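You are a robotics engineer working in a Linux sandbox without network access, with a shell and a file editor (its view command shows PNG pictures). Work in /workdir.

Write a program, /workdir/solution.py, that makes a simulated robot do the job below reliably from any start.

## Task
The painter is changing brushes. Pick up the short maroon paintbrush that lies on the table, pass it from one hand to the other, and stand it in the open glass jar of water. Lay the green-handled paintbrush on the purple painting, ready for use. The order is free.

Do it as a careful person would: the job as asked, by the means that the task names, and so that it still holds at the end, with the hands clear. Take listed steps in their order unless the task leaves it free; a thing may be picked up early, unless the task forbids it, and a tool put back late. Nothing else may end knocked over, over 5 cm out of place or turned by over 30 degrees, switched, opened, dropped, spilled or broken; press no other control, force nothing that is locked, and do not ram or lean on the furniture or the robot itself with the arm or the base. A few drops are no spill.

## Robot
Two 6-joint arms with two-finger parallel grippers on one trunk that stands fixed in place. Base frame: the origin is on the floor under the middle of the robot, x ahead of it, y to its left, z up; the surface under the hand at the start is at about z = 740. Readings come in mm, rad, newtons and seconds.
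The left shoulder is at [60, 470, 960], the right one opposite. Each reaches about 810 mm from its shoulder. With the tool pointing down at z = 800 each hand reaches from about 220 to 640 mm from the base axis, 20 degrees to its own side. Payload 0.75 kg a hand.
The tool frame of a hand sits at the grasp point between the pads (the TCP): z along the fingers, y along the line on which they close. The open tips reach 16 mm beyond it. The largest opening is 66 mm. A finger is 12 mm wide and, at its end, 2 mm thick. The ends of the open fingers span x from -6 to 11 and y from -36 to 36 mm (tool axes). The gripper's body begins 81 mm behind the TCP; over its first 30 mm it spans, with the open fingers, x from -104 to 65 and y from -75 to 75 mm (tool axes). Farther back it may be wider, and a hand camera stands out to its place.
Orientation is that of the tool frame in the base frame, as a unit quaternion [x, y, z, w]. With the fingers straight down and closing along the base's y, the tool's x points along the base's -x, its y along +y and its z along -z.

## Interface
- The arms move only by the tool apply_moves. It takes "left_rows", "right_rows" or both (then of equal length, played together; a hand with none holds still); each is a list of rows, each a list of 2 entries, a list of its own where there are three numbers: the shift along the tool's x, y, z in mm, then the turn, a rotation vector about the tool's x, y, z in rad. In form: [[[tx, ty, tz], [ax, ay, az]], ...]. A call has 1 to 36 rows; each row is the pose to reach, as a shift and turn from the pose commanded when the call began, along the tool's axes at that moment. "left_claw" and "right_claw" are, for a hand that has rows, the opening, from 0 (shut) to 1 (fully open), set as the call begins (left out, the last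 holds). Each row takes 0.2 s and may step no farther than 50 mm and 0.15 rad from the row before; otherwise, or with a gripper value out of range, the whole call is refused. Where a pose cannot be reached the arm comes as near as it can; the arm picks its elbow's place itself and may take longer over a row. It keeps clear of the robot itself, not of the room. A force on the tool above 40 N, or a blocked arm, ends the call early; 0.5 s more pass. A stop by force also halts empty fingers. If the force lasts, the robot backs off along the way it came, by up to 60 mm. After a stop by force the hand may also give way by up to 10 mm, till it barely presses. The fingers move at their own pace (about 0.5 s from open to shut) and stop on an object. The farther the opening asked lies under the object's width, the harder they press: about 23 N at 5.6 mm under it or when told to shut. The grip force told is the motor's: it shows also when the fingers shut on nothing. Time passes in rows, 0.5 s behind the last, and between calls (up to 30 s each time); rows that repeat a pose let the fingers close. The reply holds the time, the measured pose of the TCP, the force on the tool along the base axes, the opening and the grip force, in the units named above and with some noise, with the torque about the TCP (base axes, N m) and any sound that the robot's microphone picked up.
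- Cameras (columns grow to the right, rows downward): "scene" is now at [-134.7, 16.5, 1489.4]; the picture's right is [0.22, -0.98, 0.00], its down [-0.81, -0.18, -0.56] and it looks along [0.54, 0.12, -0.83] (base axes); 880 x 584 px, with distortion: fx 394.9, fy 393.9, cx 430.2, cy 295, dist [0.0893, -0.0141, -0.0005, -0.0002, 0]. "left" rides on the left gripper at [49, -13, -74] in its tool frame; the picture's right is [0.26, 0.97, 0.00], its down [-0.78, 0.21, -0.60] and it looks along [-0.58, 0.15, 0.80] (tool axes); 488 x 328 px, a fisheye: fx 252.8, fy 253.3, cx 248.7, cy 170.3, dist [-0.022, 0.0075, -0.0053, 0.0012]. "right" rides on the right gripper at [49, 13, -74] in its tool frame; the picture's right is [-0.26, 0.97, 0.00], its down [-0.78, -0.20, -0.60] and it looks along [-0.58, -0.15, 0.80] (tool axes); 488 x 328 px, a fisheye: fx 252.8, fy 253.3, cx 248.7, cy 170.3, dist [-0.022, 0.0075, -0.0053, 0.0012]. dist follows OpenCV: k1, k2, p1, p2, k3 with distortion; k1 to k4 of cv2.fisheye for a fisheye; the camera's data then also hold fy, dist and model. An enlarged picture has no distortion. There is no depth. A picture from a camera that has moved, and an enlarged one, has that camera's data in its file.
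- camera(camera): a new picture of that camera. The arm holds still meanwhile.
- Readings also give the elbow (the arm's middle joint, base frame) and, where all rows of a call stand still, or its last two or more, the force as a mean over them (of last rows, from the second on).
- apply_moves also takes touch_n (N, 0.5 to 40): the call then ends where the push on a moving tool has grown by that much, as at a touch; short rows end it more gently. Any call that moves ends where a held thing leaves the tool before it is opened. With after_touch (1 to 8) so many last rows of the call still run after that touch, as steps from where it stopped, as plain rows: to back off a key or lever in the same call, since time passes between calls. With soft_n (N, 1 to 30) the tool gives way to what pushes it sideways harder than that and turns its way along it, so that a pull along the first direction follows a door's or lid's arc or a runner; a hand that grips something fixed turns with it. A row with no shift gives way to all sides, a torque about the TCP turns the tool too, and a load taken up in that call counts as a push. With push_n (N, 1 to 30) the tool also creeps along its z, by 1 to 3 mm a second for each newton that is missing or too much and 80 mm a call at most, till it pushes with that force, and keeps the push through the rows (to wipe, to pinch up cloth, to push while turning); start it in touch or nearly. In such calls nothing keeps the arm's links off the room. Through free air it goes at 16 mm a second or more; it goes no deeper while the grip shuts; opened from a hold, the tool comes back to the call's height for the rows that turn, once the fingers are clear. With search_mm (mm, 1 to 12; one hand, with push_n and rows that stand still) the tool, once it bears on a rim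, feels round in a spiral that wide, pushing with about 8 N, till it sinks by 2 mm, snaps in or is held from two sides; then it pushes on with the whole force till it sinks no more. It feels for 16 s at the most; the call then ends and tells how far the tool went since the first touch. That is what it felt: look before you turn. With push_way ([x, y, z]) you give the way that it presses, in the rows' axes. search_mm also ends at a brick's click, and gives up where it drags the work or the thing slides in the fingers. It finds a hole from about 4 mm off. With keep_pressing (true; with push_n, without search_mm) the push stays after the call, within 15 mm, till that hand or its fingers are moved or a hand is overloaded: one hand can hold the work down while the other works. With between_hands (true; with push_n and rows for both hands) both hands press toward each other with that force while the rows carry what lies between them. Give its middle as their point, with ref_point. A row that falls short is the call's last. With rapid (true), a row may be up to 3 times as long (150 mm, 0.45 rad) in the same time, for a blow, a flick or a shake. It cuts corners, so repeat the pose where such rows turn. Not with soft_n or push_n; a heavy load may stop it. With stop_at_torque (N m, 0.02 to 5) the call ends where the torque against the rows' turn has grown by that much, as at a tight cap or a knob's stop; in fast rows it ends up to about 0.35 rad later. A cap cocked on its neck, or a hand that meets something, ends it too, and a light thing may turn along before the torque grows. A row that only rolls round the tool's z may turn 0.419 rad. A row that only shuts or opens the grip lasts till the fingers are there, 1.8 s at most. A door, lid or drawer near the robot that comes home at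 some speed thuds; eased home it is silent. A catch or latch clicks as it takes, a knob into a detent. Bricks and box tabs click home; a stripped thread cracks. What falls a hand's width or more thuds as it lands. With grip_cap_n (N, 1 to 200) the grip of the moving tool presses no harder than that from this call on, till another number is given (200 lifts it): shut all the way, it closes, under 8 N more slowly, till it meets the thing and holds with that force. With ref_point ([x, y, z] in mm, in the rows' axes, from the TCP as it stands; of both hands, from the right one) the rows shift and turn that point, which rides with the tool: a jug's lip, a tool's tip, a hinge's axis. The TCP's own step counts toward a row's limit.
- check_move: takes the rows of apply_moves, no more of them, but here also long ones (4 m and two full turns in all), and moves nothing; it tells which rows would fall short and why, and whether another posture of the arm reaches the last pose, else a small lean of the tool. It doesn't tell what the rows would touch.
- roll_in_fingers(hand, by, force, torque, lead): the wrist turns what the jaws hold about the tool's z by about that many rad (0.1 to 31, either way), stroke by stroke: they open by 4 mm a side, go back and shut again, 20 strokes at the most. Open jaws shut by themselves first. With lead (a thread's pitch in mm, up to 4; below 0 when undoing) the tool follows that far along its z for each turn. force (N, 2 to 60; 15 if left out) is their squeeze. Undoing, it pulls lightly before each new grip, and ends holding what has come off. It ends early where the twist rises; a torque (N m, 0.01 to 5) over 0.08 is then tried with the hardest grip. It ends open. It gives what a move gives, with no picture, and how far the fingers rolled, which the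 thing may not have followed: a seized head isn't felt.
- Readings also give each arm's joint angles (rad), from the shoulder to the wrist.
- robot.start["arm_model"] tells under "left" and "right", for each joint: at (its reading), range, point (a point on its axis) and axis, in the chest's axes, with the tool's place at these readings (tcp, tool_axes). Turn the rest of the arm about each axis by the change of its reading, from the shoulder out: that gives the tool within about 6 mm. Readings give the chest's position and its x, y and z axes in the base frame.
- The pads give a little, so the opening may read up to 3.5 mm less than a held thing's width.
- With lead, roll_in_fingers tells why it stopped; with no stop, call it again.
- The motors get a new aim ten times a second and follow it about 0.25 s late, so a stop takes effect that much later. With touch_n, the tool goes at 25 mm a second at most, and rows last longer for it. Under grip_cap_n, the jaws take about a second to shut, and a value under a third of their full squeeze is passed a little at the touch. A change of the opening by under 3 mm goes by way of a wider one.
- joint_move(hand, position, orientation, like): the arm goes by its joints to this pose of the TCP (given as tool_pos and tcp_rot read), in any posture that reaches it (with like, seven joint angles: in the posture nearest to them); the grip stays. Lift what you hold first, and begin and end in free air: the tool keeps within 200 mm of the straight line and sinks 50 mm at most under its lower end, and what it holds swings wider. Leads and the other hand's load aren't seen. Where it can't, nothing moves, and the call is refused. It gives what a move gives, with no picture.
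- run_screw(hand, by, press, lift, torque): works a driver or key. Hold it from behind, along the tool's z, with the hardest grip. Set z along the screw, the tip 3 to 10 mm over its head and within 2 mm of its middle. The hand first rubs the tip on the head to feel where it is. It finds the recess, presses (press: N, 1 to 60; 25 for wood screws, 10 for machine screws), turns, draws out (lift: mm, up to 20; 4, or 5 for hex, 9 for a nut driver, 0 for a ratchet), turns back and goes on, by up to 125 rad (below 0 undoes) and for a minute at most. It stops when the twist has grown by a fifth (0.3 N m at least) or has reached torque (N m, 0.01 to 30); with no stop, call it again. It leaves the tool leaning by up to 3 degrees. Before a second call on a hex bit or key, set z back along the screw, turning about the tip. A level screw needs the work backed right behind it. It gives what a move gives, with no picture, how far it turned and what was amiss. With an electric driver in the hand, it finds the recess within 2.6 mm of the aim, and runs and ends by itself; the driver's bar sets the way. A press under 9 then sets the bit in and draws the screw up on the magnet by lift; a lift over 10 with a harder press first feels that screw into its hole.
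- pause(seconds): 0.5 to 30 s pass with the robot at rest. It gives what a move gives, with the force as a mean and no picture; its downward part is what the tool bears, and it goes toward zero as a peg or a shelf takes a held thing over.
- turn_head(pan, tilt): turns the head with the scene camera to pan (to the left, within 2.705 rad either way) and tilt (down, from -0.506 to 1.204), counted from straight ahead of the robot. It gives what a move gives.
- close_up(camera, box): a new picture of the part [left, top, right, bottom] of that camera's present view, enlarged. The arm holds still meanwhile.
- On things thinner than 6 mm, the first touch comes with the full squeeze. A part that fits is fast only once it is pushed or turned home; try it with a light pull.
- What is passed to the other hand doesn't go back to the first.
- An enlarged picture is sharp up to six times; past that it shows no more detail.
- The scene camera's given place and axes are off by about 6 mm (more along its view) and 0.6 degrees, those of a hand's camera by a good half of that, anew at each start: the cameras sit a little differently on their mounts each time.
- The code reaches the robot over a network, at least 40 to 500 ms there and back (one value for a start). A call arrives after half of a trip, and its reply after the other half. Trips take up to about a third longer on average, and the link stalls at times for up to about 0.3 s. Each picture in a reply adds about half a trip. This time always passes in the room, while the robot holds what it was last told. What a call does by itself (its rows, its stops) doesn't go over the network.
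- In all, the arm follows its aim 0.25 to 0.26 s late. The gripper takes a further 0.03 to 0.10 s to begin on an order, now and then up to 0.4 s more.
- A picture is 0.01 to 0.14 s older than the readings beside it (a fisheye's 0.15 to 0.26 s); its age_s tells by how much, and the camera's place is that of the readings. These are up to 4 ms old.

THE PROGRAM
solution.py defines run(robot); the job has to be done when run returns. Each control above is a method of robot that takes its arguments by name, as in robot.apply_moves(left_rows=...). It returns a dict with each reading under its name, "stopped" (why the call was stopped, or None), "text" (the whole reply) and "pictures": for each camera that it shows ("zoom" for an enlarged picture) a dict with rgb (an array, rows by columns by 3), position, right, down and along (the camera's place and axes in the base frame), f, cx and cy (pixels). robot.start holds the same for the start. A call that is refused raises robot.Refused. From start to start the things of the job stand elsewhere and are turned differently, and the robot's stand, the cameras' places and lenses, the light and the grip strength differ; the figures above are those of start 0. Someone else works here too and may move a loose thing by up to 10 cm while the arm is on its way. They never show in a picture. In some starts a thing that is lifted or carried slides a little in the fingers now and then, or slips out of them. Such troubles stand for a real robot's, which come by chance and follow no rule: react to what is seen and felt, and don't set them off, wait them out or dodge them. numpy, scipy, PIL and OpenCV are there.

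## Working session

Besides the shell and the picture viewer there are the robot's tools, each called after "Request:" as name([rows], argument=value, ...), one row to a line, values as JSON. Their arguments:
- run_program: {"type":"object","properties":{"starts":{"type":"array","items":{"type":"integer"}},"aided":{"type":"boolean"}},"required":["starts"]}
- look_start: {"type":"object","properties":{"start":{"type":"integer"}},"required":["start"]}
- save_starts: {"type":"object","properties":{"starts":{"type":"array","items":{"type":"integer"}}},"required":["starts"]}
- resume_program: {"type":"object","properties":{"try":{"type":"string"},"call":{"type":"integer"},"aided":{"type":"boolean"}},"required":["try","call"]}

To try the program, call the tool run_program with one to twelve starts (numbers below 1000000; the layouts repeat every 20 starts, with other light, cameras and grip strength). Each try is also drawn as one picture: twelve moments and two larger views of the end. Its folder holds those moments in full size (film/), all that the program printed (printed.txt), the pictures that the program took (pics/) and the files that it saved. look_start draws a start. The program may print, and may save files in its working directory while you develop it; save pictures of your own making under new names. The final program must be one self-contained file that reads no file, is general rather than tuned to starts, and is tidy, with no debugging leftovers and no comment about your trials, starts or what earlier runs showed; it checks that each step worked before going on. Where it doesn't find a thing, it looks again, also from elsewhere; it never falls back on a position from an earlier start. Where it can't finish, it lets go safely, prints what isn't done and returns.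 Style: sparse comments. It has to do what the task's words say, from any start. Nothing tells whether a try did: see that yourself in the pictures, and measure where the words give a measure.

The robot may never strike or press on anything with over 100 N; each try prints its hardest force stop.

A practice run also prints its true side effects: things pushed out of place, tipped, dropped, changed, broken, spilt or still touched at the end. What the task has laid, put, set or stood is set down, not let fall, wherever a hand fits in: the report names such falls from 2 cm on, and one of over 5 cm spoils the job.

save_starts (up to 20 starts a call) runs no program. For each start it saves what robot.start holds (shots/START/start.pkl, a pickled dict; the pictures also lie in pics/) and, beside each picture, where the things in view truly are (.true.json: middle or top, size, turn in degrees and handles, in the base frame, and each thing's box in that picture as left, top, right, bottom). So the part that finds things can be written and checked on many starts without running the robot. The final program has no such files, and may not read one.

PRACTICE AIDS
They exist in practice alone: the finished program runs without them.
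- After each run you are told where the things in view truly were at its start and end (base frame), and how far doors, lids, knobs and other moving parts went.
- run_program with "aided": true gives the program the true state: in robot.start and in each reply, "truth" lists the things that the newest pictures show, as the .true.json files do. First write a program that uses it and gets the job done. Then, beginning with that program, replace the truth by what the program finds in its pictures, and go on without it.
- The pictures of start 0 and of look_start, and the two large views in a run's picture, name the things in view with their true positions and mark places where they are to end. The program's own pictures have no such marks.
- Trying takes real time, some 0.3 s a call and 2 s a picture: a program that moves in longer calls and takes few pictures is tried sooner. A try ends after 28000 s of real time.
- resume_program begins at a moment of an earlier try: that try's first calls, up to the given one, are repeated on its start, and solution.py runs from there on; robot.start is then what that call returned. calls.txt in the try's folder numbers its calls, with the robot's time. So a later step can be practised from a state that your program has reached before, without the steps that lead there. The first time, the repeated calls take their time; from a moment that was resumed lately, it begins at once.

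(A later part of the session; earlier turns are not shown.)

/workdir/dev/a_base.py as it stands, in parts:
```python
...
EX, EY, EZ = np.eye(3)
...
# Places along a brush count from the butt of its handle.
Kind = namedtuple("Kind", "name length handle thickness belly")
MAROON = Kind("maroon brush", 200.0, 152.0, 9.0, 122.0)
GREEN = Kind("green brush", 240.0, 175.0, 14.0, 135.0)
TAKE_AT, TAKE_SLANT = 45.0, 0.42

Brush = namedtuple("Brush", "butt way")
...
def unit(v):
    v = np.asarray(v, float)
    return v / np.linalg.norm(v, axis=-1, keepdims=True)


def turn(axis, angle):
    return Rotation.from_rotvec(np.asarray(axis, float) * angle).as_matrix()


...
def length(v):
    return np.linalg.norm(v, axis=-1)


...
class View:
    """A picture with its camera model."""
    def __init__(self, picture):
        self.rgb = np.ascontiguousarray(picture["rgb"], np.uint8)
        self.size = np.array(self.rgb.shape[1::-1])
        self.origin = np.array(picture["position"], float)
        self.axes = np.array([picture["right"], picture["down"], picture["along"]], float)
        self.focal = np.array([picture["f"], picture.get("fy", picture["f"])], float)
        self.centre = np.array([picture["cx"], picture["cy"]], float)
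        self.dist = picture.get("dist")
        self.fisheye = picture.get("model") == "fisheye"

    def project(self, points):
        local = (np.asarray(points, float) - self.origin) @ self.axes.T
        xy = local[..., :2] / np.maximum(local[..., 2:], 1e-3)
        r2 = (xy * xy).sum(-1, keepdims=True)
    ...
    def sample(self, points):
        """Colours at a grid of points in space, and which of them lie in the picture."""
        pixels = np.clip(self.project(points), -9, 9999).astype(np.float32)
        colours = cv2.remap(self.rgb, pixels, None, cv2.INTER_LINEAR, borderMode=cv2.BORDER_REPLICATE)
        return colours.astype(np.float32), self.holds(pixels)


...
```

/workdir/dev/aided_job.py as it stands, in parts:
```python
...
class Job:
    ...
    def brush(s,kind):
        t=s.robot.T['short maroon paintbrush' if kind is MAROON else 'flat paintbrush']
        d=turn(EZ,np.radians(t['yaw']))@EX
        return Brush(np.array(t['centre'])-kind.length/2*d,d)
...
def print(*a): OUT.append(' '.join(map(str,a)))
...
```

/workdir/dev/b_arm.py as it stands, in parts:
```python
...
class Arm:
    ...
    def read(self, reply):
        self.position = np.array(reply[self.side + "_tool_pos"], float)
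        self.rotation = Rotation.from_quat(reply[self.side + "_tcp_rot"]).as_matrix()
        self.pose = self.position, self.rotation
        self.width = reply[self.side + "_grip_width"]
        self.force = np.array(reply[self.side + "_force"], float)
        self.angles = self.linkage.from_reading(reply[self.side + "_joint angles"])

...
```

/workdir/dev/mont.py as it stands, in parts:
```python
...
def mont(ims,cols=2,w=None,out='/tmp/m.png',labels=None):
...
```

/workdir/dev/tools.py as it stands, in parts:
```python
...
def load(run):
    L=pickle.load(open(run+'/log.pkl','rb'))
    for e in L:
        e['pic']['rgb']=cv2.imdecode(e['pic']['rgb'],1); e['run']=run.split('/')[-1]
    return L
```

```bash
cd /workdir; cat dev/b_arm.py; cat dev/d_plan.py
```

```text
def box_points(xs, ys, zs, spacing=13):
    ticks = [np.linspace(a, b, int(np.ceil(abs(b - a) / spacing)) + 1) for a, b in (xs, ys, zs)]
    return np.array(list(itertools.product(*ticks)))


def hand_points(opening):
    """Points all over the gripper and wrist, in the tool frame."""
    parts = [box_points((-22, 22), (-75, 75), (-104, -77)), box_points((38, 64), (-24, 24), (-94, -72)),
             box_points((-112, -60), (-22, 22), (-134, -86), 26), box_points((-36, 36), (-34, 34), (-230, -110), 36)]
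    for z, side in itertools.product(range(16, -76, -13), (-1, 1)):
        wide, thick = np.interp(z, [-55, 16], [27, 6]), np.interp(z, [-45, 16], [26, 2])
        parts.append(box_points((-wide, wide), (side * opening / 2, side * (opening / 2 + thick)), (z, z), 27))
    return np.vstack(parts)


def blend(start, end, step=25.0, angle=0.1):
    """Poses along the straight way from one pose to another, without the first."""
    (p, r), (q, s) = start, end
    twist = turn_vector(r.T @ s)
    count = int(np.ceil(max(length(q - p) / step, length(twist) / angle, 1)))
    return [(p + (q - p) * t, r @ turn(twist, t)) for t in np.arange(1, count + 1) / count]


class Arm:
    """One arm, with the pose last commanded (aim) and the readings last taken."""

    def __init__(self, robot, side):
        self.robot, self.side = robot, side
        self.linkage = Linkage(robot.start["arm_model"][side], robot.start["chest position"])
        self.outward = np.sign(self.linkage.shoulder[1])
        self.read(robot.start)
        self.aim = self.pose
        self.parked = False

    def read(self, reply):
        self.position = np.array(reply[self.side + "_tool_pos"], float)
        self.rotation = Rotation.from_quat(reply[self.side + "_tcp_rot"]).as_matrix()
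        self.pose = self.position, self.rotation
        self.width = reply[self.side + "_grip_width"]
        self.force = np.array(reply[self.side + "_force"], float)
        self.angles = self.linkage.from_reading(reply[self.side + "_joint angles"])

    def play(self, poses, opening=None):
        self.parked = False
        for first in range(0, len(poses), 36):
            batch = poses[first:first + 36]
            p, r = self.aim
            order = {self.side + "_rows": [[(r.T @ (q - p)).tolist(), turn_vector(r.T @ s).tolist()] for q, s in batch]}
            if opening is not None:
                order[self.side + "_claw"] = float(np.clip(opening / MAX_OPENING, 0, 1))
            reply = self.robot.apply_moves(**order)
            self.read(reply)
            self.aim = batch[-1]
            if reply["stopped"]:
                self.aim = self.pose
                raise Setback(f"the {self.side} arm was stopped: {reply['stopped']}")

    def rest(self):
        for _ in range(6):
            before = self.position
            self.read(self.robot.pause(seconds=0.5))
            if length(self.position - before) < 1.2:
                return

    def glide(self, position, rotation, step=25.0, opening=None):
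        self.play(blend(self.aim, (position, rotation), step) + [(position, rotation)], opening)
        self.rest()

    def steer(self, position, rotation, step=15.0):
        """Move so that the readings, which trail the aim, come to this pose."""
        self.glide(position + np.clip(self.aim[0] - self.position, -15, 15), rotation, step)

    def swing(self, position, rotation):
        """Go straight to a pose while the wrist joints turn evenly, which keeps them within their limits."""
        postures = self.linkage.postures(position, rotation)
        if not postures:
            raise Setback(f"the {self.side} arm has no posture for {np.round(position)}")
        poses = [self.aim]
        for pose in self.linkage.route(self.angles, postures[0]) + [(position, rotation)] * 2:
            poses += blend(poses[-1], pose, 45, 0.145)
        self.play(poses)
        self.rest()

    def set_fingers(self, opening):
        self.play([self.aim] * 3, opening)

    def within_reach(self, position, rotation, slack=12.0):
        """The place drawn back toward the shoulder as far as the arm needs."""
        back = unit(level(self.linkage.shoulder - position + rotation[:, 2] * self.linkage.hand))
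        for distance in range(0, 400, 5):
            if self.linkage.slack(position + distance * back, rotation) >= slack:
                break
        return position + distance * back

    def can_follow(self, poses, angles=None):
        """Whether the joints can run through these poses without a limit or a jump."""
        for pose in poses:
            postures = self.linkage.postures(*pose)
            if angles is not None:
                postures = [q for q in postures if np.abs(q - angles).max() < 0.7]
            if not postures:
                return False
            angles = postures[0]
        return True

    def has_play(self, position, rotation):
        """Whether the hand can back away from this pose with its wrist well bent and far from its limits."""
        near, far = (self.linkage.postures(position - back * rotation[:, 2], rotation, 0.2) for back in (0, 90))
        return bool(near and far and min(abs(near[0][4]), abs(far[0][4])) > 0.35 and abs(near[0][3]) < 2.2
                    and np.abs(near[0] - far[0]).max() < 0.9)

    def rise(self, height):
        p, r = self.aim
        if p[2] < height - 5:
            steps = np.linspace(p[2], height, int((height - p[2]) / 20) + 2)[1:]
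            self.play([(self.within_reach(level(p) + z * EZ, r, 5), r) for z in steps])
            self.rest()

    def park(self):
        if not self.parked:
            self.rise(TRAVEL_Z)
            position, rotation = self.linkage.shoulder + [240, 0, 130], frame(-EX, -EZ)
            self.swing(position, rotation)
            # An absolute move, so that the aim is known exactly again.
            with suppress(self.robot.Refused):
                self.read(self.robot.joint_move(hand=self.side, position=position.tolist(),
                                                orientation=Rotation.from_matrix(rotation).as_quat().tolist(),
                                                like=self.linkage.to_reading(self.linkage.postures(position, rotation)[0])))
            self.parked = True

    def feel_down(self, depth, step=3.0):
        """Go down in small steps till the hand no longer follows; tells whether it touched."""
        heights = [self.position[2]]
        moving = False
        for _ in range(int(depth / step)):
            p, r = self.aim
            self.play([(p - step * EZ, r)] * 2)
            heights.append(self.position[2])
            stalled = len(heights) > 2 and heights[-3] - heights[-1] < 0.6 * step
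            if self.force[2] > 16 or (stalled and moving):
                self.play([(p + 0.5 * step * EZ, r)] * 2)
                return True
            moving = moving or heights[-2] - heights[-1] > 0.6 * step
        return False


def point_on(brush, distance):
    return brush.butt + distance * brush.way


def into_hand(brush, pose):
    return Brush(pose[1].T @ (brush.butt - pose[0]), pose[1].T @ brush.way)


def from_hand(held, pose):
    return Brush(pose[0] + pose[1] @ held.butt, pose[1] @ held.way)


def grip_rotation(way, lean, slant, sense=1):
    """A tool that closes across a level brush: leaning round it, and slanting toward its bristles."""
    down = turn(way, lean) @ unit(across(-EZ, way))
    return frame(sense * way, down * np.cos(slant) + way * np.sin(slant))


def jar_clearance(points, jar, top=RIM_Z):
    if jar is None:
        return np.inf
    return np.maximum(length(level(points - jar)) - JAR_RADIUS, points[:, 2] - top).min()


def plate_clearance(points):
    plate = np.maximum(points[:, 0] - PLATE_X, points[:, 2] - PLATE_Z)
    turret = np.hypot(points[:, 0] - 60, np.abs(points[:, 1]) - 470) - 85
    return min(plate.min(), turret.min())


def plan_grasps(arm, kind, brush, jar):
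    """Poses for lifting a lying brush, the best first, each with its cost."""
    shape = hand_points(PICK_OPENING)
    options = []
    for sense, lean, slant, shift in itertools.product((1, -1), np.radians([0, 8, -8, 16, -16, 24, -24, 32, -32]),
                                                       np.radians([0, 10, -10, 20, -20, 30, -30, 40, -40]), (0, 14)):
        rotation = grip_rotation(brush.way, lean, slant, sense)
        position = point_on(brush, kind.belly + shift) - (FINGER_TIP - kind.thickness / 2) * rotation[:, 2]
        if arm.linkage.slack(position + 40 * EZ, rotation) < 10:
            continue
        postures = arm.linkage.postures(position, rotation, 0.15)
        if not postures or abs(postures[0][3]) > 1.6:
            continue
        points = shape @ rotation.T + position
        room = min(jar_clearance(points, jar) - 12, plate_clearance(points))
        if room > 6 and points[shape[:, 2] < -70, 2].min() > TABLE_Z + 22:
            cost = (3 * abs(lean) + 1.5 * abs(slant) + shift / 50 + 0.05 * max(28 - room, 0)
                    + 0.03 * max(25 - arm.linkage.slack(position, rotation), 0) + 3 * slant ** 2
                    + 0.08 * abs(postures[0][5]) + 2 * max(0.35 - abs(postures[0][4]), 0))
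            options.append((cost, position, rotation))
    return sorted(options, key=lambda option: option[0])


def painting_margin(brush, painting):
    ends = np.array([brush.butt, point_on(brush, GREEN.length)]) - painting.centre
    return (PAINTING_SIZE / 2 - np.abs(ends @ painting.axes.T)).min()


def plan_laying(arm, held, painting, jar):
    """The pose that puts the held green brush well inside the painting."""
    shape = hand_points(30)
    now = from_hand(held, arm.aim)
    middle = point_on(held, GREEN.length / 2)
    options = []
    for spin, lean in itertools.product(np.radians(range(-165, 166, 15)), np.radians([0, 12, -12, 24, -24])):
        rotation = turn(EZ, spin) @ turn(now.way, lean) @ arm.aim[1]
        tipped = abs(np.arcsin(rotation[2, 1]))
        for offset in itertools.product(range(-120, 121, 30), range(-90, 91, 30)):
            centre = level(painting.centre + offset @ painting.axes) + (PAINTING_Z + GREEN.thickness / 2) * EZ
            position = centre - rotation @ middle
            if tipped > 0.6 or arm.linkage.slack(position + 40 * EZ, rotation) < 12:
                continue
            margin = painting_margin(from_hand(held, (position, rotation)), painting)
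            if margin > 15:
                cost = length(offset) / 80 + 0.05 * max(50 - margin, 0) + 0.2 * abs(spin) + abs(lean) + 1.5 * tipped
                options.append((cost, position, rotation))
    for _, position, rotation in sorted(options, key=lambda option: option[0])[:400]:
        path = blend(arm.aim, (position + CARRY_HEIGHT * EZ, rotation))
        if arm.can_follow(path, arm.angles) and all(
                jar_clearance(np.vstack([shape, held.butt, point_on(held, GREEN.length)]) @ r.T + p, jar) > 10
                for p, r in path):
            return position, rotation
    raise Setback(f"the {arm.side} arm has no way to the painting")


def taking_pose(brush, rotation):
    return point_on(brush, TAKE_AT) - 3 * rotation[:, 2], rotation


def plan_handover(giver, taker, held, jar):
    """The giver's pose and the taker's rotation, with the brush level and both wrists well bent."""
    shape = hand_points(50)
    hold = frame(EZ, held.way)
    side = taker.outward
    options = []
    for x, y, z, heading, lean, spread in itertools.product(
            (420, 480, 540), (-120, -60, 0, 60, 120), (890, 920), np.radians([0, 15, -15, 30, -30, 45, -45]),
            np.radians([15, 30, 45, 60]), np.radians([90, 105, 125, 150])):
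        way = turn(EZ, side * heading) @ EX
        brush = Brush(np.array([x, side * y, z]) - MAROON.belly * way, way)
        rotation = frame(turn(way, side * (spread - lean)) @ -EZ, way) @ hold.T
        giving = brush.butt - rotation @ held.butt, rotation
        taking = taking_pose(brush, grip_rotation(way, -side * lean, TAKE_SLANT))
        if min(giver.linkage.slack(*giving), taker.linkage.slack(*taking)) < 25:
            continue
        behind = taking[0] + (z - TABLE_Z) * turn(way, -side * lean) @ -EZ
        nearness = min(length(level(p - jar)) for p in (behind, brush.butt, point_on(brush, 100), point_on(brush, 200)))
        cost = (abs(x - 480) / 300 + abs(y) / 400 + (z - 890) / 100 + abs(heading) / 2 + abs(lean - 0.5) / 2
                + abs(spread - 1.75) / 2 + max(130 - nearness, 0) / 60)
        options.append((cost, giving, taking))
    best, lowest = None, np.inf
    for cost, giving, taking in sorted(options, key=lambda option: option[0]):
        if cost > lowest:
            break
        if giver.has_play(*giving) and taker.has_play(*taking):
            bodies = [shape @ r.T + p for p, r in (giving, taking)]
            gap = cKDTree(bodies[0]).query(bodies[1])[0].min()
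            cost += max(38 - gap, 0) / 8
            if gap > 18 and jar_clearance(np.vstack(bodies), jar) > 30 and cost < lowest:
                best, lowest = (giving, taking[1]), cost
    if best is None:
        raise Setback("the arms have no common place for the hand-over")
    return best


def standing_pose(arm, held, tip, lean=0.0):
    """The pose that holds the brush bristles down with its tip at a place, leaning toward the arm by lean."""
    roll = -np.arctan2(held.way[1], held.way[0])
    pitch = np.arcsin(held.way[2]) - lean
    position = tip
    for _ in range(3):
        rotation = arm.linkage.radial(position, pitch, roll)
        position = tip - rotation @ point_on(held, MAROON.length)
    return position, arm.linkage.radial(position, pitch, roll)


def dipping_pose(arm, held, jar, height, lean):
    """The pose with the brush's line through the middle of the jar's mouth and its tip at a height."""
    outward = unit(level(jar - arm.linkage.shoulder))
    return standing_pose(arm, held, level(jar) + height * EZ + (RIM_Z - height) * np.tan(lean) * outward, lean)


def plan_lean(arm, held, jar):
    """The least lean of the brush with which the arm reaches into the jar, or None."""
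    for slack, lean in itertools.product((20, 6), np.radians([0, 5, 10, 14])):
        if all(arm.linkage.slack(*dipping_pose(arm, held, jar, z, lean)) > slack for z in (RIM_Z + 25, JAR_FLOOR_Z)):
            return lean
    return None
```

```bash
cd /workdir; cat dev/aided_job.py; cat dev/tools.py dev/mont.py
```

```text
PICK_OPENING=44.0; CARRY_HEIGHT=35.0
import pickle
class Tap:
    def __init__(s,r): s.r=r; s.start=r.start; s.Refused=r.Refused; s.T={}; s.note(r.start); s.log=[]
    def note(s,rep):
        for t in rep.get('truth') or []:
            if t['name']=='flat paintbrush' and t['size'][0]!=240: continue
            s.T[t['name']]=t
            if t['name']=='glass jar': s.T['brush jar']={'top':t['centre']}
    def __getattr__(s,n):
        def f(**k):
            rep=getattr(s.r,n)(**k); s.note(rep)
            if 'head pan' in rep['text']:
                x=rep['text'].split('head pan')[1].split('\n')[1:]
                if x: print('   TEXT',n,x)
            return rep
        return f
class Job:
    def __init__(s,robot):
        s.robot=robot; s.left=Arm(robot,'left'); s.right=Arm(robot,'right'); s.n=0
    def brush(s,kind):
        t=s.robot.T['short maroon paintbrush' if kind is MAROON else 'flat paintbrush']
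        d=turn(EZ,np.radians(t['yaw']))@EX
        return Brush(np.array(t['centre'])-kind.length/2*d,d)
    def jar(s): return level(s.robot.T['brush jar']['top'] if 'brush jar' in s.robot.T else s.robot.T['glass jar']['centre'])+RIM_Z*EZ
    def shot(s,tag,cam,points=None,guess=None,margin=12):
        if points is None:
            p=s.robot.camera(camera=cam)['pictures'][cam]
            if cam=='scene': s.wide=View(p)
        else:
            if cam=='scene':
                u=s.wide.project(points); box=[*np.maximum(u.min(0)-margin,0),*np.minimum(u.max(0)+margin,s.wide.size)]
            else: box=points
            p=s.robot.close_up(camera=cam,box=[int(b) for b in box])['pictures']['zoom']
        s.robot.log.append(dict(tag=tag,cam=cam,pic=dict(p,rgb=cv2.imencode('.png',p['rgb'])[1]),T=dict(s.robot.T),guess=guess and tuple(guess),left=(*s.left.pose,s.left.width),right=(*s.right.pose,s.right.width)))
    def rep(s,tag,arm,held,kind):
        t=s.robot.T['short maroon paintbrush' if kind is MAROON else 'flat paintbrush']
        b=from_hand(held,arm.pose)
        print(f"{tag}: w {arm.width} true-est {np.round(t['centre']-point_on(b,kind.length/2))} yaw {t['yaw']} est {np.degrees(np.arctan2(b.way[1],b.way[0])):.0f} tilt {t['tilt']} z {t['foot_top_z']} estel {np.degrees(np.arcsin(b.way[2])):.0f} lag {np.round(arm.position-arm.aim[0])} q {np.round(arm.angles[3:],1)} F {arm.force}")
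    def pick(s,arm,kind):
        for _ in range(3):
            b=s.brush(kind)
            c,p,R=plan_grasps(arm,kind,b,s.jar())[0]
            print('grasp',kind.name,round(c,2),np.round(p),np.round(R[:,2],2))
            look=arm.within_reach(p+100*EZ+25*level(R[:,0]),R)
            arm.swing(arm.within_reach(level(look)+TRAVEL_Z*EZ,R),R)
            arm.glide(look,R,opening=66)
            s.shot('look_'+kind.name[0],arm.side,guess=b)
            if length(s.brush(kind).butt-b.butt)>5:
                print('MOVED',s.brush(kind)); arm.rise(TRAVEL_Z); continue
            arm.steer(p+20*EZ,R); 
            s.shot('low_'+kind.name[0],arm.side,guess=b)
            if length(s.brush(kind).butt-b.butt)>5:
                print('MOVED late',s.brush(kind)); arm.rise(TRAVEL_Z); continue
            break
        arm.set_fingers(PICK_OPENING)
        print('touch',arm.feel_down(45),np.round(arm.position-p,1),arm.force)
        narrow=kind.thickness+8
        drop=(PICK_OPENING-narrow)/2*(abs(R[2,1])+0.08)
        arm.play([(arm.aim[0]-drop*t*EZ,R) for t in (.3,.7,1,1)],narrow)
        print('narrow',np.round(arm.position-p,1),arm.force)
        arm.set_fingers(0)
        held=into_hand(b,(p,R))
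        s.rep('closed',arm,held,kind)
        arm.glide(arm.within_reach(arm.aim[0]+45*EZ,R,5),R,10)
        s.rep('lifted',arm,held,kind)
        s.shot('held_'+kind.name[0],arm.side,guess=from_hand(held,arm.pose))
        return held
    def run(s):
        L,Rr=s.left,s.right
        L.park();Rr.park()
        s.robot.turn_head(pan=0,tilt=0.92)
        s.shot('wide','scene')
        for y in (-300,300): s.shot('tile','scene',box_points((200,760),(y-330,y+330),(740,840),999),margin=0)
        b=s.brush(MAROON); s.shot('zoom_m','scene',np.array([b.butt,point_on(b,200)]),b,20)
        held=s.pick(Rr,MAROON)
        (p,R),RT=plan_handover(Rr,L,held,s.jar())
        print('handover',np.round(p),np.round(R[:,2],2),np.round(RT[:,2],2))
        Rr.rise(TRAVEL_Z)
        Rr.swing(Rr.within_reach(level(p)+990*EZ,R),R); s.rep('swung',Rr,held,MAROON)
        Rr.glide(p,R); s.rep('offered',Rr,held,MAROON)
        b=from_hand(held,Rr.pose); b0=b
        t=s.robot.T['short maroon paintbrush']; b=Brush(np.array(t['centre'])-100*b.way,b.way)
        q,_=taking_pose(b,RT)
        L.swing(L.within_reach(q-110*RT[:,2]+30*EZ,RT),RT)
        for y in (18,-18):
            L.glide(q-55*RT[:,2]+y*RT[:,1],RT,opening=66); s.shot('take_far','left',guess=b0)
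        s.shot('take_scene','scene',np.array([b.butt,point_on(b,200)]),b0,30)
        L.steer(q-25*RT[:,2],RT);L.steer(q,RT); s.shot('take_near','left',guess=b0)
        L.set_fingers(0); s.rep('both',Rr,held,MAROON)
        held=into_hand(b,(q,RT))
        Rr.set_fingers(40); Rr.glide(p-80*R[:,2],R); L.rest(); s.rep('taken',L,held,MAROON)
        s.shot('held_l','left',guess=from_hand(held,L.pose))
        Rr.park()
        jar=s.jar(); lean=plan_lean(L,held,jar); print('lean',lean)
        L.rise(1060)
        p,R=dipping_pose(L,held,jar,RIM_Z+70,lean)
        L.swing(L.within_reach(p,R),R); s.rep('over',L,held,MAROON)
        jar=s.jar()
        L.glide(*dipping_pose(L,held,jar,RIM_Z+30,lean))
        az=unit(level(jar-Rr.linkage.shoulder)); az=unit(az+EY)
        Ro=frame(-az,az*np.cos(1.15)-EZ*np.sin(1.15)); po=jar+30*EZ-Ro@[-50,0,200]
        Rr.set_fingers(66)
        Rr.swing(Rr.within_reach(po-80*az,Ro),Ro); Rr.glide(Rr.within_reach(po,Ro),Ro)
        for h in (RIM_Z+25,RIM_Z-25,JAR_FLOOR_Z+18):
            L.rest(); b=from_hand(held,L.pose); t=s.robot.T['short maroon paintbrush']
            held=into_hand(Brush(np.array(t['centre'])-100*b.way,b.way),L.pose)
            if length(s.jar()-jar)>3: print('JAR MOVED',s.jar()-jar)
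            jar=s.jar()
            L.steer(*dipping_pose(L,held,jar,h,lean),8); s.rep('dip',L,held,MAROON)
            b=from_hand(held,L.pose)
            s.shot('dip_scene','scene',np.array([b.butt,level(jar)+740*EZ]),b,30)
            s.shot('dip_hand','right',[150,10,350,210],b)
        print(L.feel_down(36)); s.rep('bottom',L,held,MAROON)
        L.set_fingers(20);L.set_fingers(66); s.rep('released',L,held,MAROON)
        p,R=L.aim; L.glide(p-40*R[:,2]+60*EZ,R,10); L.park(); Rr.park()
        s.shot('end_m','scene',np.array([jar+100*EZ,level(jar)+740*EZ]),None,45)
        held=s.pick(L,GREEN)
        t=s.robot.T['painted canvas panel']; A=turn(EZ,np.radians(t['yaw']+90)); P=Painting(np.array(t['centre']),A.T[:2])
        p,R=plan_laying(L,held,P,s.jar()); print('lay',np.round(p),np.round(R[:,2],2))
        L.glide(p+CARRY_HEIGHT*EZ,R,15); s.rep('carried',L,held,GREEN)
        s.shot('lay_wide','scene')
        L.steer(p+18*EZ,R); print(L.feel_down(40)); s.rep('down',L,held,GREEN)
        L.set_fingers(30); L.glide(L.within_reach(p+70*EZ,R),R,10); s.rep('left',L,held,GREEN)
        L.park(); s.shot('end','scene')
OUT=[]
import builtins
def print(*a): OUT.append(' '.join(map(str,a)))
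def run(robot):
    robot=Tap(robot); OUT.clear()
    try: Job(robot).run()
    except Setback as e: builtins.print('SETBACK',e)
    finally: open('out.txt','w').write('\n'.join(OUT)+'\n'); pickle.dump(robot.log,open('log.pkl','wb'))
import sys,json,pickle,glob,os
sys.path.insert(0,'/workdir/dev')
import numpy as np,cv2
from mont import mont
def truth(s):
    T={}
    for c in ['left','right','scene']:
        for t in json.load(open(f'/workdir/shots/{s%20}/pics/000_{c}.true.json'))['things']:
            if t['name']=='flat paintbrush' and t['size'][0]!=240: continue
            T[t['name']]=t
    return T
def start(s): return pickle.load(open(f'/workdir/shots/{s}/start.pkl','rb'))
def pic(path):
    d=json.load(open(path.replace('.png','.json'))); d['rgb']=cv2.imread(path)[...,::-1]; return d
def load(run):
    L=pickle.load(open(run+'/log.pkl','rb'))
    for e in L:
        e['pic']['rgb']=cv2.imdecode(e['pic']['rgb'],1); e['run']=run.split('/')[-1]
    return L
import sys,cv2,numpy as np
def mont(ims,cols=2,w=None,out='/tmp/m.png',labels=None):
    ims=[cv2.imread(i) if isinstance(i,str) else i for i in ims]
    if w: ims=[cv2.resize(i,(w,int(i.shape[0]*w/i.shape[1])),interpolation=cv2.INTER_AREA if w<i.shape[1] else cv2.INTER_CUBIC) for i in ims]
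    H=max(i.shape[0] for i in ims);W=max(i.shape[1] for i in ims)
    rows=(len(ims)+cols-1)//cols
    o=np.zeros((rows*H,cols*W,3),np.uint8)
    for k,i in enumerate(ims):
        if i.ndim==2: i=np.dstack([i]*3)
        y,x=k//cols*H,k%cols*W
        o[y:y+i.shape[0],x:x+i.shape[1]]=i
        if labels: cv2.putText(o,str(labels[k]),(x+3,y+14),0,0.5,(0,255,255),1)
    cv2.imwrite(out,o)
if __name__=='__main__':
    mont(sys.argv[3:],int(sys.argv[1]),int(sys.argv[2]) or None,labels=[a.split('/')[-1][:-4] for a in sys.argv[3:]])
```

```bash
cd /workdir; cat > /tmp/a.py <<'E'
import sys; sys.path.insert(0,'/workdir/dev')
from tools import *
L=load('/workdir/runs/007_start20')
print([(e['tag'],e['pic']['rgb'].shape[:2]) for e in L])
mont([e['pic']['rgb'][...,::-1] for e in L],5,380,labels=[e['tag'] for e in L])
print(L[0]['T'].keys())
for k,v in L[0]['T'].items(): print(k,v)
E
python3 /tmp/a.py
```

```text
[('wide', (584, 880)), ('tile', (580, 880)), ('tile', (580, 880)), ('zoom_m', (580, 880)), ('look_m', (328, 488)), ('low_m', (328, 488)), ('held_m', (328, 488)), ('take_far', (328, 488)), ('take_far', (328, 488)), ('take_scene', (580, 880)), ('take_near', (328, 488)), ('held_l', (328, 488)), ('dip_scene', (580, 880)), ('dip_hand', (488, 488)), ('dip_scene', (580, 880)), ('dip_hand', (488, 488)), ('dip_scene', (580, 880)), ('dip_hand', (488, 488)), ('end_m', (580, 880)), ('look_g', (328, 488)), ('low_g', (328, 488)), ('held_g', (328, 488)), ('lay_wide', (584, 880)), ('end', (584, 880))]
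dict_keys(['short maroon paintbrush', 'brush jar', 'flat paintbrush', 'painted canvas panel', 'glass jar', 'sky blue paint pot', 'mauve paint pot', 'black paint pot', 'pink paint pot', 'grey paint pot', 'red paint pot', 'paint palette', 'ice blue paint pot', 'coral paint pot', 'violet paint pot', 'cream paint pot', 'paint rag'])
short maroon paintbrush {'name': 'short maroon paintbrush', 'centre': [282.0, -180.0, 744.0], 'size': [200.0, 9.0, 9.0], 'yaw': -150.0, 'tilt': 1, 'foot_top_z': [738.0, 751.0]}
brush jar {'name': 'brush jar', 'top': [370.0, -28.0, 744.0], 'size': [49.0, 49.0], 'yaw': -165.0}
flat paintbrush {'name': 'flat paintbrush', 'centre': [255.0, 364.0, 747.0], 'size': [240.0, 22.0, 14.0], 'yaw': 77.0, 'tilt': 0, 'foot_top_z': [739.0, 755.0]}
painted canvas panel {'name': 'painted canvas panel', 'centre': [460.0, 230.0, 742.0], 'size': [283.0, 349.0, 4.0], 'yaw': 180.0, 'tilt': 0, 'foot_top_z': [740.0, 744.0]}
glass jar {'name': 'glass jar', 'centre': [370.0, -28.0, 791.0], 'size': [72.0, 72.0, 103.0], 'yaw': -165.0, 'tilt': 0, 'foot_top_z': [740.0, 843.0]}
sky blue paint pot {'name': 'sky blue paint pot', 'centre': [490.0, 469.0, 751.0], 'size': [38.0, 38.0, 15.0], 'yaw': 116.0, 'tilt': 0, 'foot_top_z': [743.0, 759.0]}
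mauve paint pot {'name': 'mauve paint pot', 'centre': [532.0, 468.0, 751.0], 'size': [38.0, 38.0, 15.0], 'yaw': 5.0, 'tilt': 0, 'foot_top_z': [743.0, 759.0]}
black paint pot {'name': 'black paint pot', 'centre': [491.0, 511.0, 751.0], 'size': [38.0, 38.0, 15.0], 'yaw': 5.0, 'tilt': 0, 'foot_top_z': [743.0, 759.0]}
pink paint pot {'name': 'pink paint pot', 'centre': [574.0, 467.0, 751.0], 'size': [38.0, 38.0, 15.0], 'yaw': -32.0, 'tilt': 0, 'foot_top_z': [743.0, 759.0]}
grey paint pot {'name': 'grey paint pot', 'centre': [533.0, 510.0, 751.0], 'size': [38.0, 38.0, 15.0], 'yaw': -32.0, 'tilt': 0, 'foot_top_z': [743.0, 759.0]}
red paint pot {'name': 'red paint pot', 'centre': [575.0, 509.0, 751.0], 'size': [38.0, 38.0, 15.0], 'yaw': -69.0, 'tilt': 0, 'foot_top_z': [743.0, 759.0]}
paint palette {'name': 'paint palette', 'centre': [596.0, 488.0, 748.0], 'size': [256.0, 89.0, 14.0], 'yaw': 179.0, 'tilt': 0, 'foot_top_z': [742.0, 755.0]}
ice blue paint pot {'name': 'ice blue paint pot', 'centre': [616.0, 466.0, 751.0], 'size': [38.0, 38.0, 15.0], 'yaw': 116.0, 'tilt': 0, 'foot_top_z': [743.0, 759.0]}
coral paint pot {'name': 'coral paint pot', 'centre': [617.0, 508.0, 751.0], 'size': [38.0, 38.0, 15.0], 'yaw': 5.0, 'tilt': 0, 'foot_top_z': [743.0, 759.0]}
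violet paint pot {'name': 'violet paint pot', 'centre': [658.0, 465.0, 751.0], 'size': [38.0, 38.0, 15.0], 'yaw': 42.0, 'tilt': 0, 'foot_top_z': [743.0, 759.0]}
cream paint pot {'name': 'cream paint pot', 'centre': [659.0, 507.0, 751.0], 'size': [38.0, 38.0, 15.0], 'yaw': 5.0, 'tilt': 0, 'foot_top_z': [743.0, 759.0]}
paint rag {'name': 'paint rag', 'centre': [467.0, 679.0, 749.0], 'corners': [[401.0, 583.0, 754.0], [539.0, 584.0, 750.0], [536.0, 772.0, 743.0], [400.0, 780.0, 748.0]], 'top_z': 761.0, 'own_corners': [[536.0, 772.0, 743.0], [401.0, 778.0, 755.0], [401.0, 583.0, 754.0], [539.0, 584.0, 750.0]], 'lies_open': 0.63}
```

View /tmp/m.png

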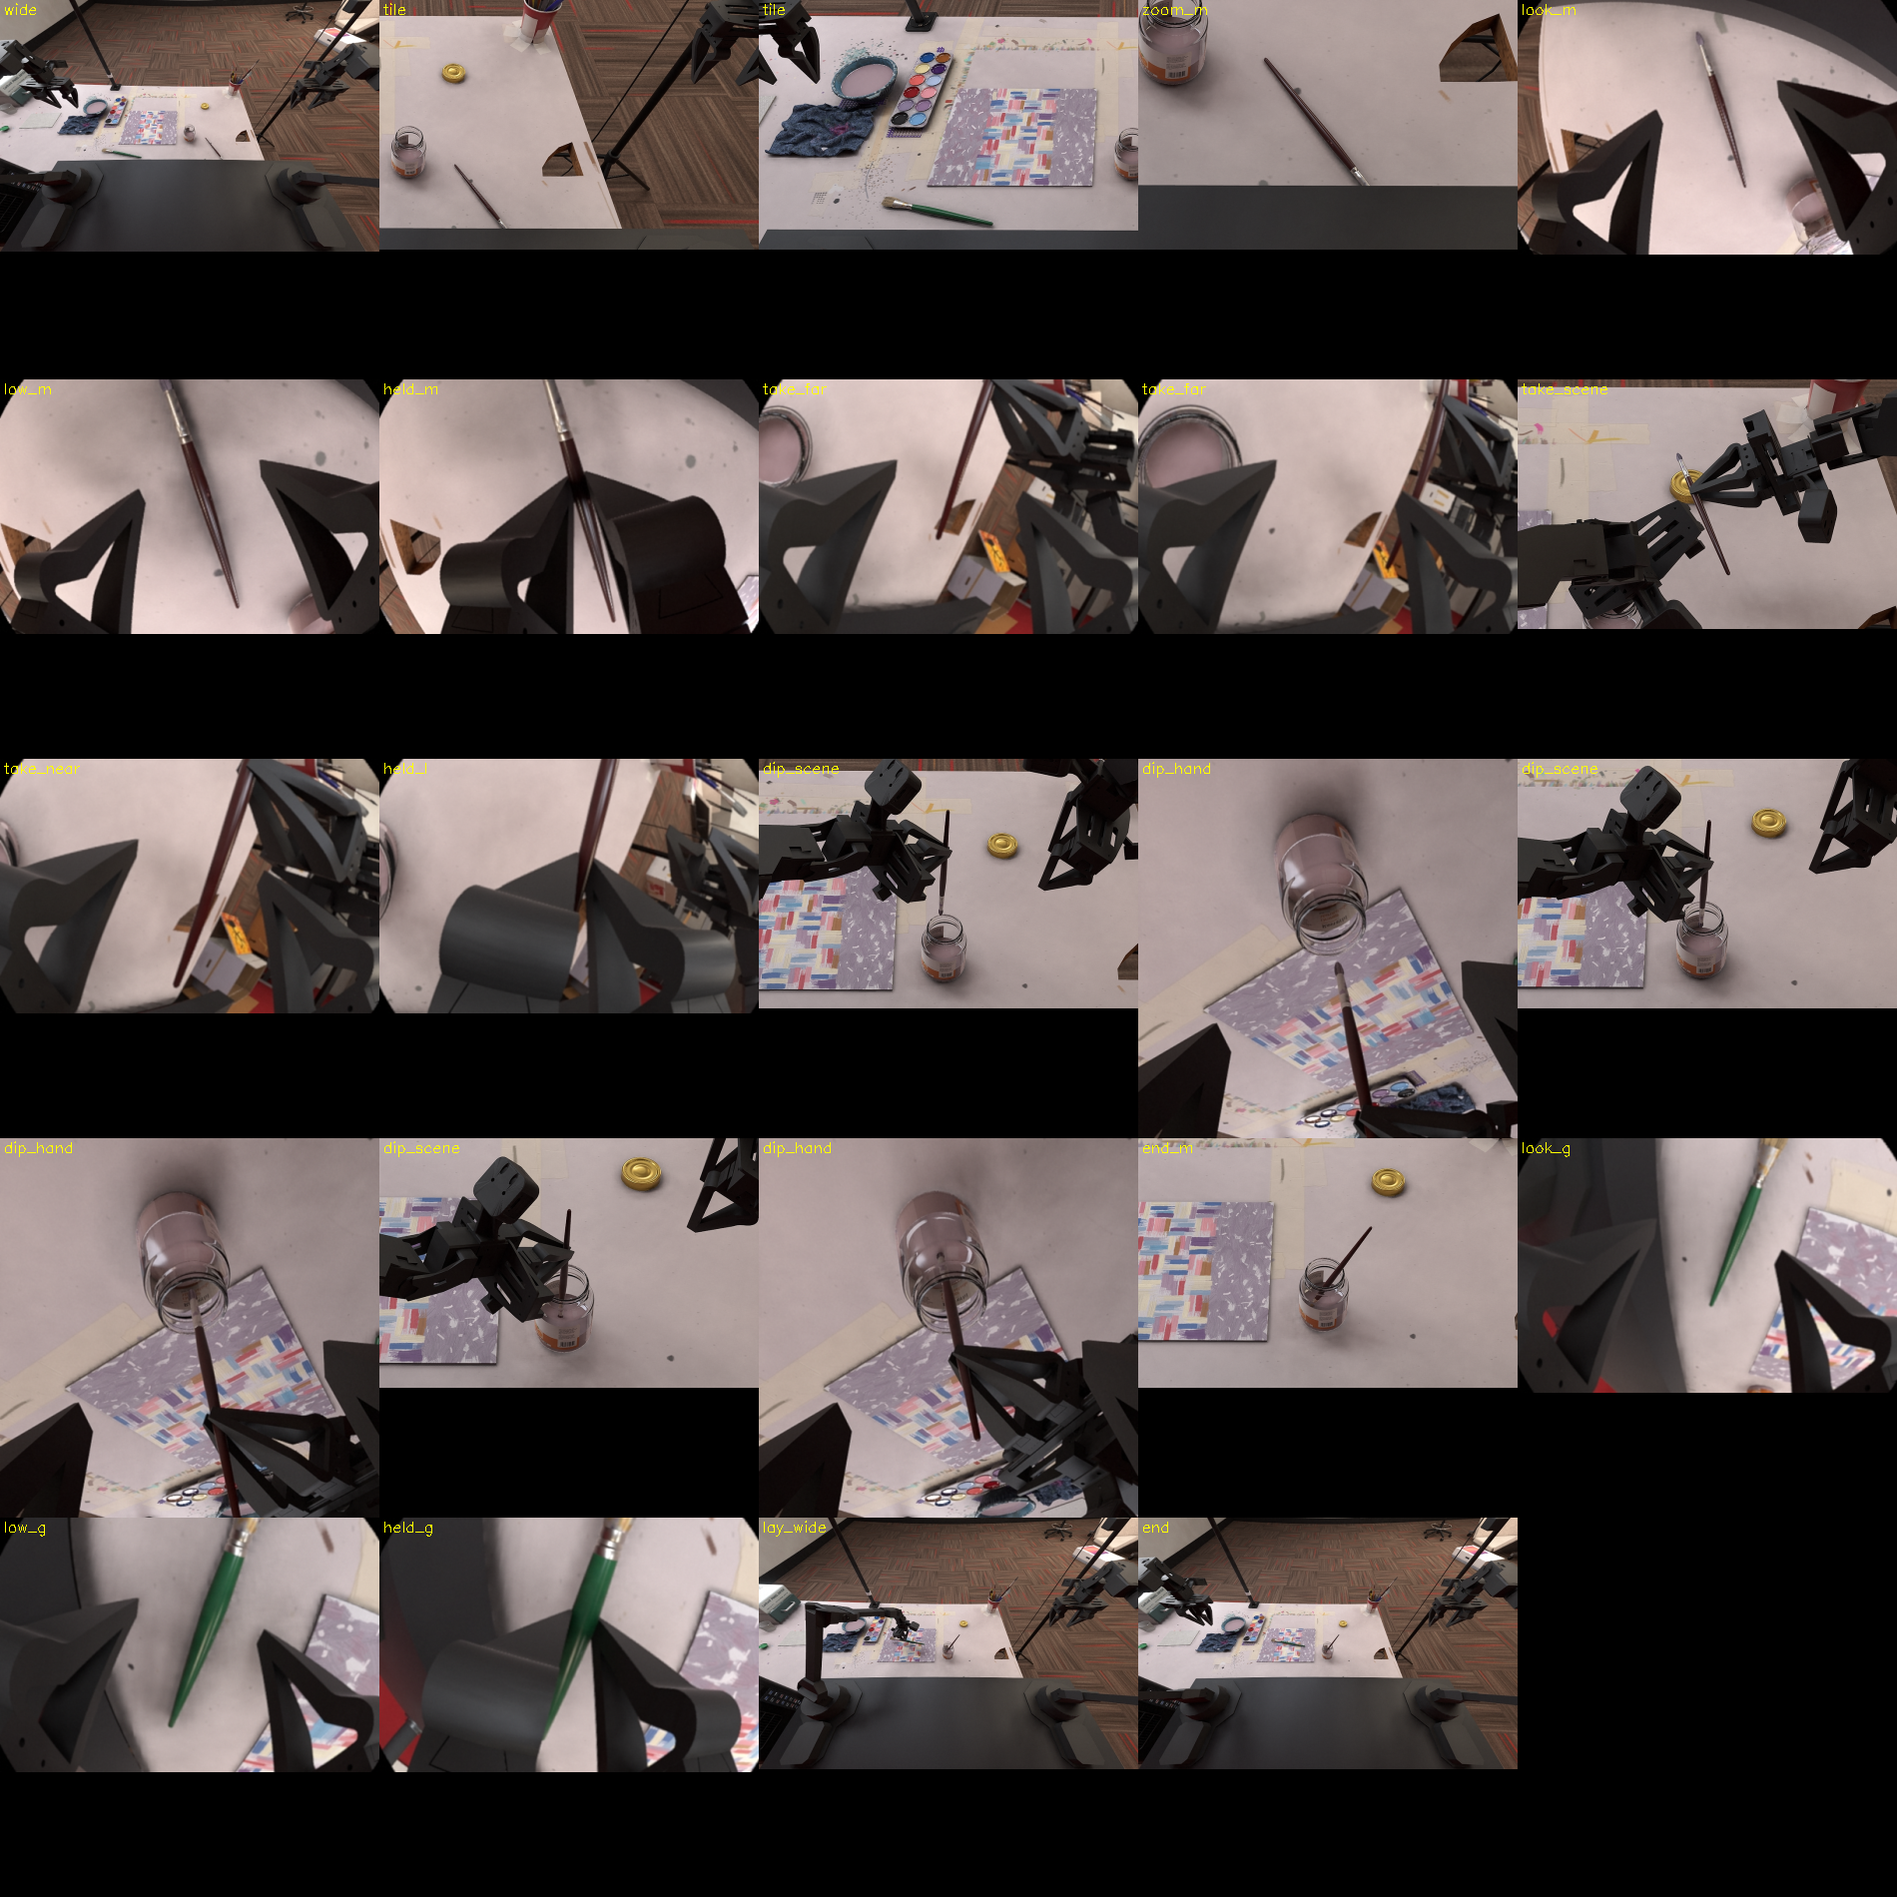

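```bash
cd /workdir; python3 - <<'E'
import re
s=open('dev/a_base.py').read()
s=s.replace('''Kind = namedtuple("Kind", "name length handle thickness belly")
MAROON = Kind("maroon brush", 200.0, 152.0, 9.0, 122.0)
GREEN = Kind("green brush", 240.0, 175.0, 14.0, 135.0)
''','''Kind = namedtuple("Kind", "name length handle thickness belly dark hue stations diameters")
MAROON = Kind("maroon brush", 200.0, 152.0, 9.0, 128.0, 1, 0, (0, 120, 152), (4.5, 9, 7.5))
GREEN = Kind("green brush", 240.0, 175.0, 14.0, 135.0, 0, 1, (0, 140, 175), (7, 14, 11))
''')
s=s.replace('''        self.fisheye = picture.get("model") == "fisheye"
''','''        self.fisheye = picture.get("model") == "fisheye"
        colours = self.rgb[::4, ::4].reshape(-1, 3)
        order = np.argsort(colours.min(1))
        self.white = np.median(colours[order[int(0.8 * len(order)):int(0.95 * len(order))]], 0).astype(np.float32) + 1
''')
open('dev/a_base.py','w').write(s)
E
cat > dev/c_see.py <<'E'


Sighting = namedtuple("Sighting", "origin edges sides ends places line")


def ramp(values, low, high):
    return np.clip((values - low) / (high - low), 0, 1)


def radius(kind, along):
    return np.interp(along, kind.stations, kind.diameters) / 2


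def handle_likeness(view, kind, colours):
    tone = np.log((colours + 2) / view.white)
    return ramp(tone[..., kind.dark], -0.45, -1.0) * ramp(tone[..., kind.hue] - tone[..., kind.dark], 0.05, 0.3)


def ridge(likeness, inside, flank):
    """How much each pixel stands out from both of its neighbours at a distance along the row."""
    mean = cv2.blur(likeness, (inside | 1, 1))
    return np.maximum(mean - np.maximum(np.roll(mean, flank, 1), np.roll(mean, -flank, 1)), 0)


def strip(view, line, along, aside):
    """A grid of points round a line, in the plane that faces the camera."""
    normal = unit(np.cross(line.way, line.butt - view.origin))
    return line.butt + along[:, None, None] * line.way + aside[:, None] * normal


def trace_line(view, kind, guess, reach):
    """The guess, shifted and turned across the line of sight till it runs along the handle."""
    along, aside = np.arange(0, kind.handle, 1.0), np.arange(-reach - 40, reach + 40.1, 0.5)
    grid = strip(view, guess, along, aside)
    colours, seen = view.sample(grid)
    likeness = handle_likeness(view, kind, cv2.blur(colours, (1, 5))) * seen
    score = ridge(likeness, int(1.4 * kind.thickness), int(2.4 * kind.thickness))
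    rows = np.arange(len(along))
    offsets, slopes = np.arange(80, len(aside) - 80), np.arange(-44, 45, 1.5)
    columns = np.rint(offsets[:, None, None] + slopes[:, None] * np.linspace(-1, 1, len(rows))).astype(int)
    totals = score[rows, columns].mean(-1)
    best = columns[np.unravel_index(totals.argmax(), totals.shape)]
    first, last = grid[0, best[0]], grid[-1, best[-1]]
    return Brush(first, unit(last - first))


def trace(view, kind, guess, reach):
    """The rays to the outline and to the ends of a handle that lies within reach of a guess, or None."""
    line = trace_line(view, kind, guess, reach)
    along, aside = np.arange(-45, kind.handle + 45, 0.5), np.linspace(-1.2, 1.2, 97) * kind.thickness
    grid = strip(view, line, along, aside)
    colours, seen = view.sample(grid)
    seen = seen.all(1)
    core = np.sort(handle_likeness(view, kind, cv2.blur(colours, (3, 3)))[:, 36:61], 1)[:, -12:].mean(1) * seen
    shade = cv2.GaussianBlur(colours[..., kind.dark], (0, 0), 1.2, sigmaY=2) / view.white[kind.dark]
    slope = np.gradient(shade, axis=1) * np.sign(aside)
    fitting = np.exp(-(np.log(np.abs(aside + 1e-6) / radius(kind, along)[:, None]) / 0.8) ** 4)
    rows = np.arange(len(along))
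    left, right = (slope * fitting)[:, :48].argmax(1), 49 + (slope * fitting)[:, 49:].argmax(1)
    inner = np.sort(shade[:, 36:61], 1)[:, 6]
    flanks = [shade[rows, np.clip(c, 0, 96)] for c in (left - 9, right + 9)]
    clear = [(core > 0.5) & (flank > 1.5 * inner + 0.12) for flank in flanks]
    if min(c.sum() for c in clear) < 60:
        return None
    edges = np.vstack([grid[rows, left][clear[0]], grid[rows, right][clear[1]]])
    sides = np.repeat([-1, 1], [c.sum() for c in clear])
    ends, places = [], []
    bright = seen * (inner > np.median(inner[clear[0]]) * 1.3 + 0.1) * (core < 0.5)
    for place, way in ((0, -1), (kind.handle, 1)):
        def run(values, first, last):
            return np.mean([np.roll(values, -way * k) for k in range(first, last)], 0)
        fit = np.minimum(run(clear[0] | clear[1], -18, -2), run(bright, 3, 19)) * (np.abs(along - place) < 35)
        step = np.where(fit > 0.7, run(core, -8, 0) - run(core, 1, 9), 0)
        if step.max() > 0.4:
            ends.append(grid[step.argmax(), 48])
            places.append(place)
    return Sighting(view.origin, unit(edges[::3] - view.origin), sides[::3], unit(np.reshape(ends, (-1, 3)) - view.origin),
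                    np.array(places), line)


def passing(brush, origin, rays):
    """Where rays pass a brush: how far along it and how far beside it."""
    normals = np.cross(brush.way, rays)
    sines = length(normals)
    normals = normals / sines[:, None]
    return np.cross(rays, normals) @ (origin - brush.butt) / sines, normals @ (origin - brush.butt)


def misfit(kind, brush, sighting):
    along, beside = passing(brush, sighting.origin, sighting.edges)
    return beside - sighting.sides * radius(kind, along), passing(brush, sighting.origin, sighting.ends)[0] - sighting.places
E
cat > dev/lib.py <<'E'
import sys; sys.path.insert(0,'/workdir/dev')
from tools import *
PICK_OPENING=44.0; CARRY_HEIGHT=35.0
for f in ['a_base','b_arm','c_see','d_plan']:
    exec(compile(open(f'/workdir/dev/{f}.py').read(),f,'exec'))
RUNS=sorted(glob.glob('/workdir/runs/00[67]*'))
def tbrush(e,kind):
    t=e['T']['short maroon paintbrush' if kind is MAROON else 'flat paintbrush']
    d=turn(EZ,np.radians(t['yaw']))@EX
    return Brush(np.array(t['centre'])-kind.length/2*d,d)
def entries(tags,runs=RUNS):
    for r in runs:
        for e in load(r):
            if e['tag'] in tags: yield e
def draw(view,S,im=None,r=1):
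    im=view.rgb[...,::-1].copy() if im is None else im
    if S is not None:
        for u in view.project(S.origin+100*S.edges): cv2.circle(im,tuple(np.rint(u).astype(int)),r-1,(0,255,0),-1)
        for u,p in zip(view.project(S.origin+100*S.ends),S.places): cv2.circle(im,tuple(np.rint(u).astype(int)),4*r,(255,255,0) if p else (0,255,255),r)
    return im
E
cat > /tmp/a.py <<'E'
exec(open('/workdir/dev/lib.py').read())
import matplotlib; matplotlib.use('Agg'); import matplotlib.pyplot as plt
fig,ax=plt.subplots(3,1,figsize=(12,11))
for k,(tags,kind) in enumerate([(['look_m'],MAROON),(['zoom_m'],MAROON),(['look_g'],GREEN)]):
  for e in entries(tags):
    v=View(e['pic']); S=trace(v,kind,Brush(*e['guess']),30)
    if S is None: print(e['run'],e['tag'],'none'); continue
    a,b=passing(S.line,S.origin,S.edges); en=passing(S.line,S.origin,S.ends)[0]
    print(e['run'],e['tag'],len(a),np.round(en,1),S.places,np.diff(en).round(1),np.mean(b*S.sides).round(2))
    if len(en)==2:
        sc=kind.handle/(en[1]-en[0]); a=(a-en[0])*sc; b=b*sc
        l=S.sides<0
        ax[k].plot(a[l],np.interp(a[l],a[~l],b[~l])-b[l],'.',ms=3)
  ax[k].grid()
plt.savefig('/tmp/m.png',dpi=80)
E
python3 /tmp/a.py
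```

```text
Traceback (most recent call last):
  File "/tmp/a.py", line 2, in <module>
    import matplotlib; matplotlib.use('Agg'); import matplotlib.pyplot as plt
    ^^^^^^^^^^^^^^^^^
ModuleNotFoundError: No module named 'matplotlib'
```

```bash
cd /workdir; cat > /tmp/a.py <<'E'
exec(open('/workdir/dev/lib.py').read())
np.set_printoptions(linewidth=200,suppress=True)
for k,(tags,kind) in enumerate([(['look_m'],MAROON),(['low_m'],MAROON),(['zoom_m'],MAROON),(['look_g'],GREEN),(['low_g'],GREEN)]):
  A=[];W=[];Ls=[]
  for e in entries(tags):
    v=View(e['pic']); S=trace(v,kind,Brush(*e['guess']),30)
    if S is None: print(e['run'],e['tag'],'none'); continue
    a,b=passing(S.line,S.origin,S.edges); en=passing(S.line,S.origin,S.ends)[0]
    Ls.append(f"{len(a)}:{np.diff(en).round(1) if len(en)==2 else S.places}")
    if len(en)==2:
        sc=kind.handle/(en[1]-en[0]); a=(a-en[0])*sc; b=b*sc
        l=S.sides<0
        A+=list(a[l]); W+=list(np.interp(a[l],a[~l],b[~l])-b[l])
  A=np.array(A);W=np.array(W)
  print(tags,*Ls)
  st=np.r_[3,np.arange(10,kind.handle,10),kind.handle-3]
  print(np.array([np.median(W[abs(A-s)<3]) for s in st]).round(1))
E
python3 /tmp/a.py
```

```text
['look_m'] 136:[152.] 150:[152.] 164:[152.] 134:[152.] 153:[152.] 194:[153.5] 75:[152.] 212:[159.5] 148:[152.] 145:[152.] 172:[136.5]
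[3.8 4.2 4.5 3.9 6.2 5.8 6.9 7.4 7.6 8.  8.4 8.5 8.9 8.5 7.8 7.1 7.1]
['low_m'] 142:[152.] 193:[0] 171:[134.] 118:[152.] 115:[152.] 163:[157.] 105:[152.] 217:[163.] 115:[152.] 113:[152.] 170:[129.5]
[4.2 4.4 4.8 5.3 5.  6.5 7.  7.7 8.  8.3 9.  8.9 8.8 8.5 7.8 7.1 7.2]
['zoom_m'] 205:[154.] 202:[151.5] 196:[150.] 214:[161.5] 193:[155.5] 192:[150.5] 185:[158.5] 206:[154.5] 203:[159.] 208:[157.5] 200:[150.]
[4.2 4.4 4.9 5.2 5.7 6.  6.4 6.9 7.3 7.8 8.2 8.4 8.6 8.1 7.4 7.3 7.3]
['look_g'] 163:[175.] 211:[157.5] 165:[175.] 164:[175.] 163:[175.] 171:[175.] 177:[175.] 139:[175.] 153:[175.] 165:[175.] 177:[175.]
[ 6.5  6.6  7.4  7.9  8.7  9.3 10.1 10.9 11.7 12.1 12.8 13.6 14.4 14.4 14.4 13.6 12.8 11.9 11.7]
['low_g'] 122:[175.] 212:[159.5] 126:[] 121:[175.] 124:[175.] 128:[175.] 146:[175.] 125:[175.] 119:[175.] 125:[175.] 130:[]
[ 6.   6.5  6.7  7.3  8.1  9.2 10.  10.7 11.5 12.1 12.7 13.2 14.  14.6 14.6 13.8 13.  12.3 11.9]
```

```bash
cd /workdir; cat > /tmp/b.py <<'E'
exec(open('/workdir/dev/lib.py').read())
tags=sys.argv[1].split(','); ims=[];lab=[]
for e in entries(tags):
    kind=GREEN if e['tag'].endswith('_g') else MAROON
    v=View(e['pic']); S=trace(v,kind,Brush(*e['guess']),30)
    ims.append(draw(v,S)); lab.append(e['run'][9:]+e['tag'])
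mont(ims,int(sys.argv[2]),int(sys.argv[3]),labels=lab)
E
python3 /tmp/b.py look_m,low_g 5 400
```

```text
(no output)
```

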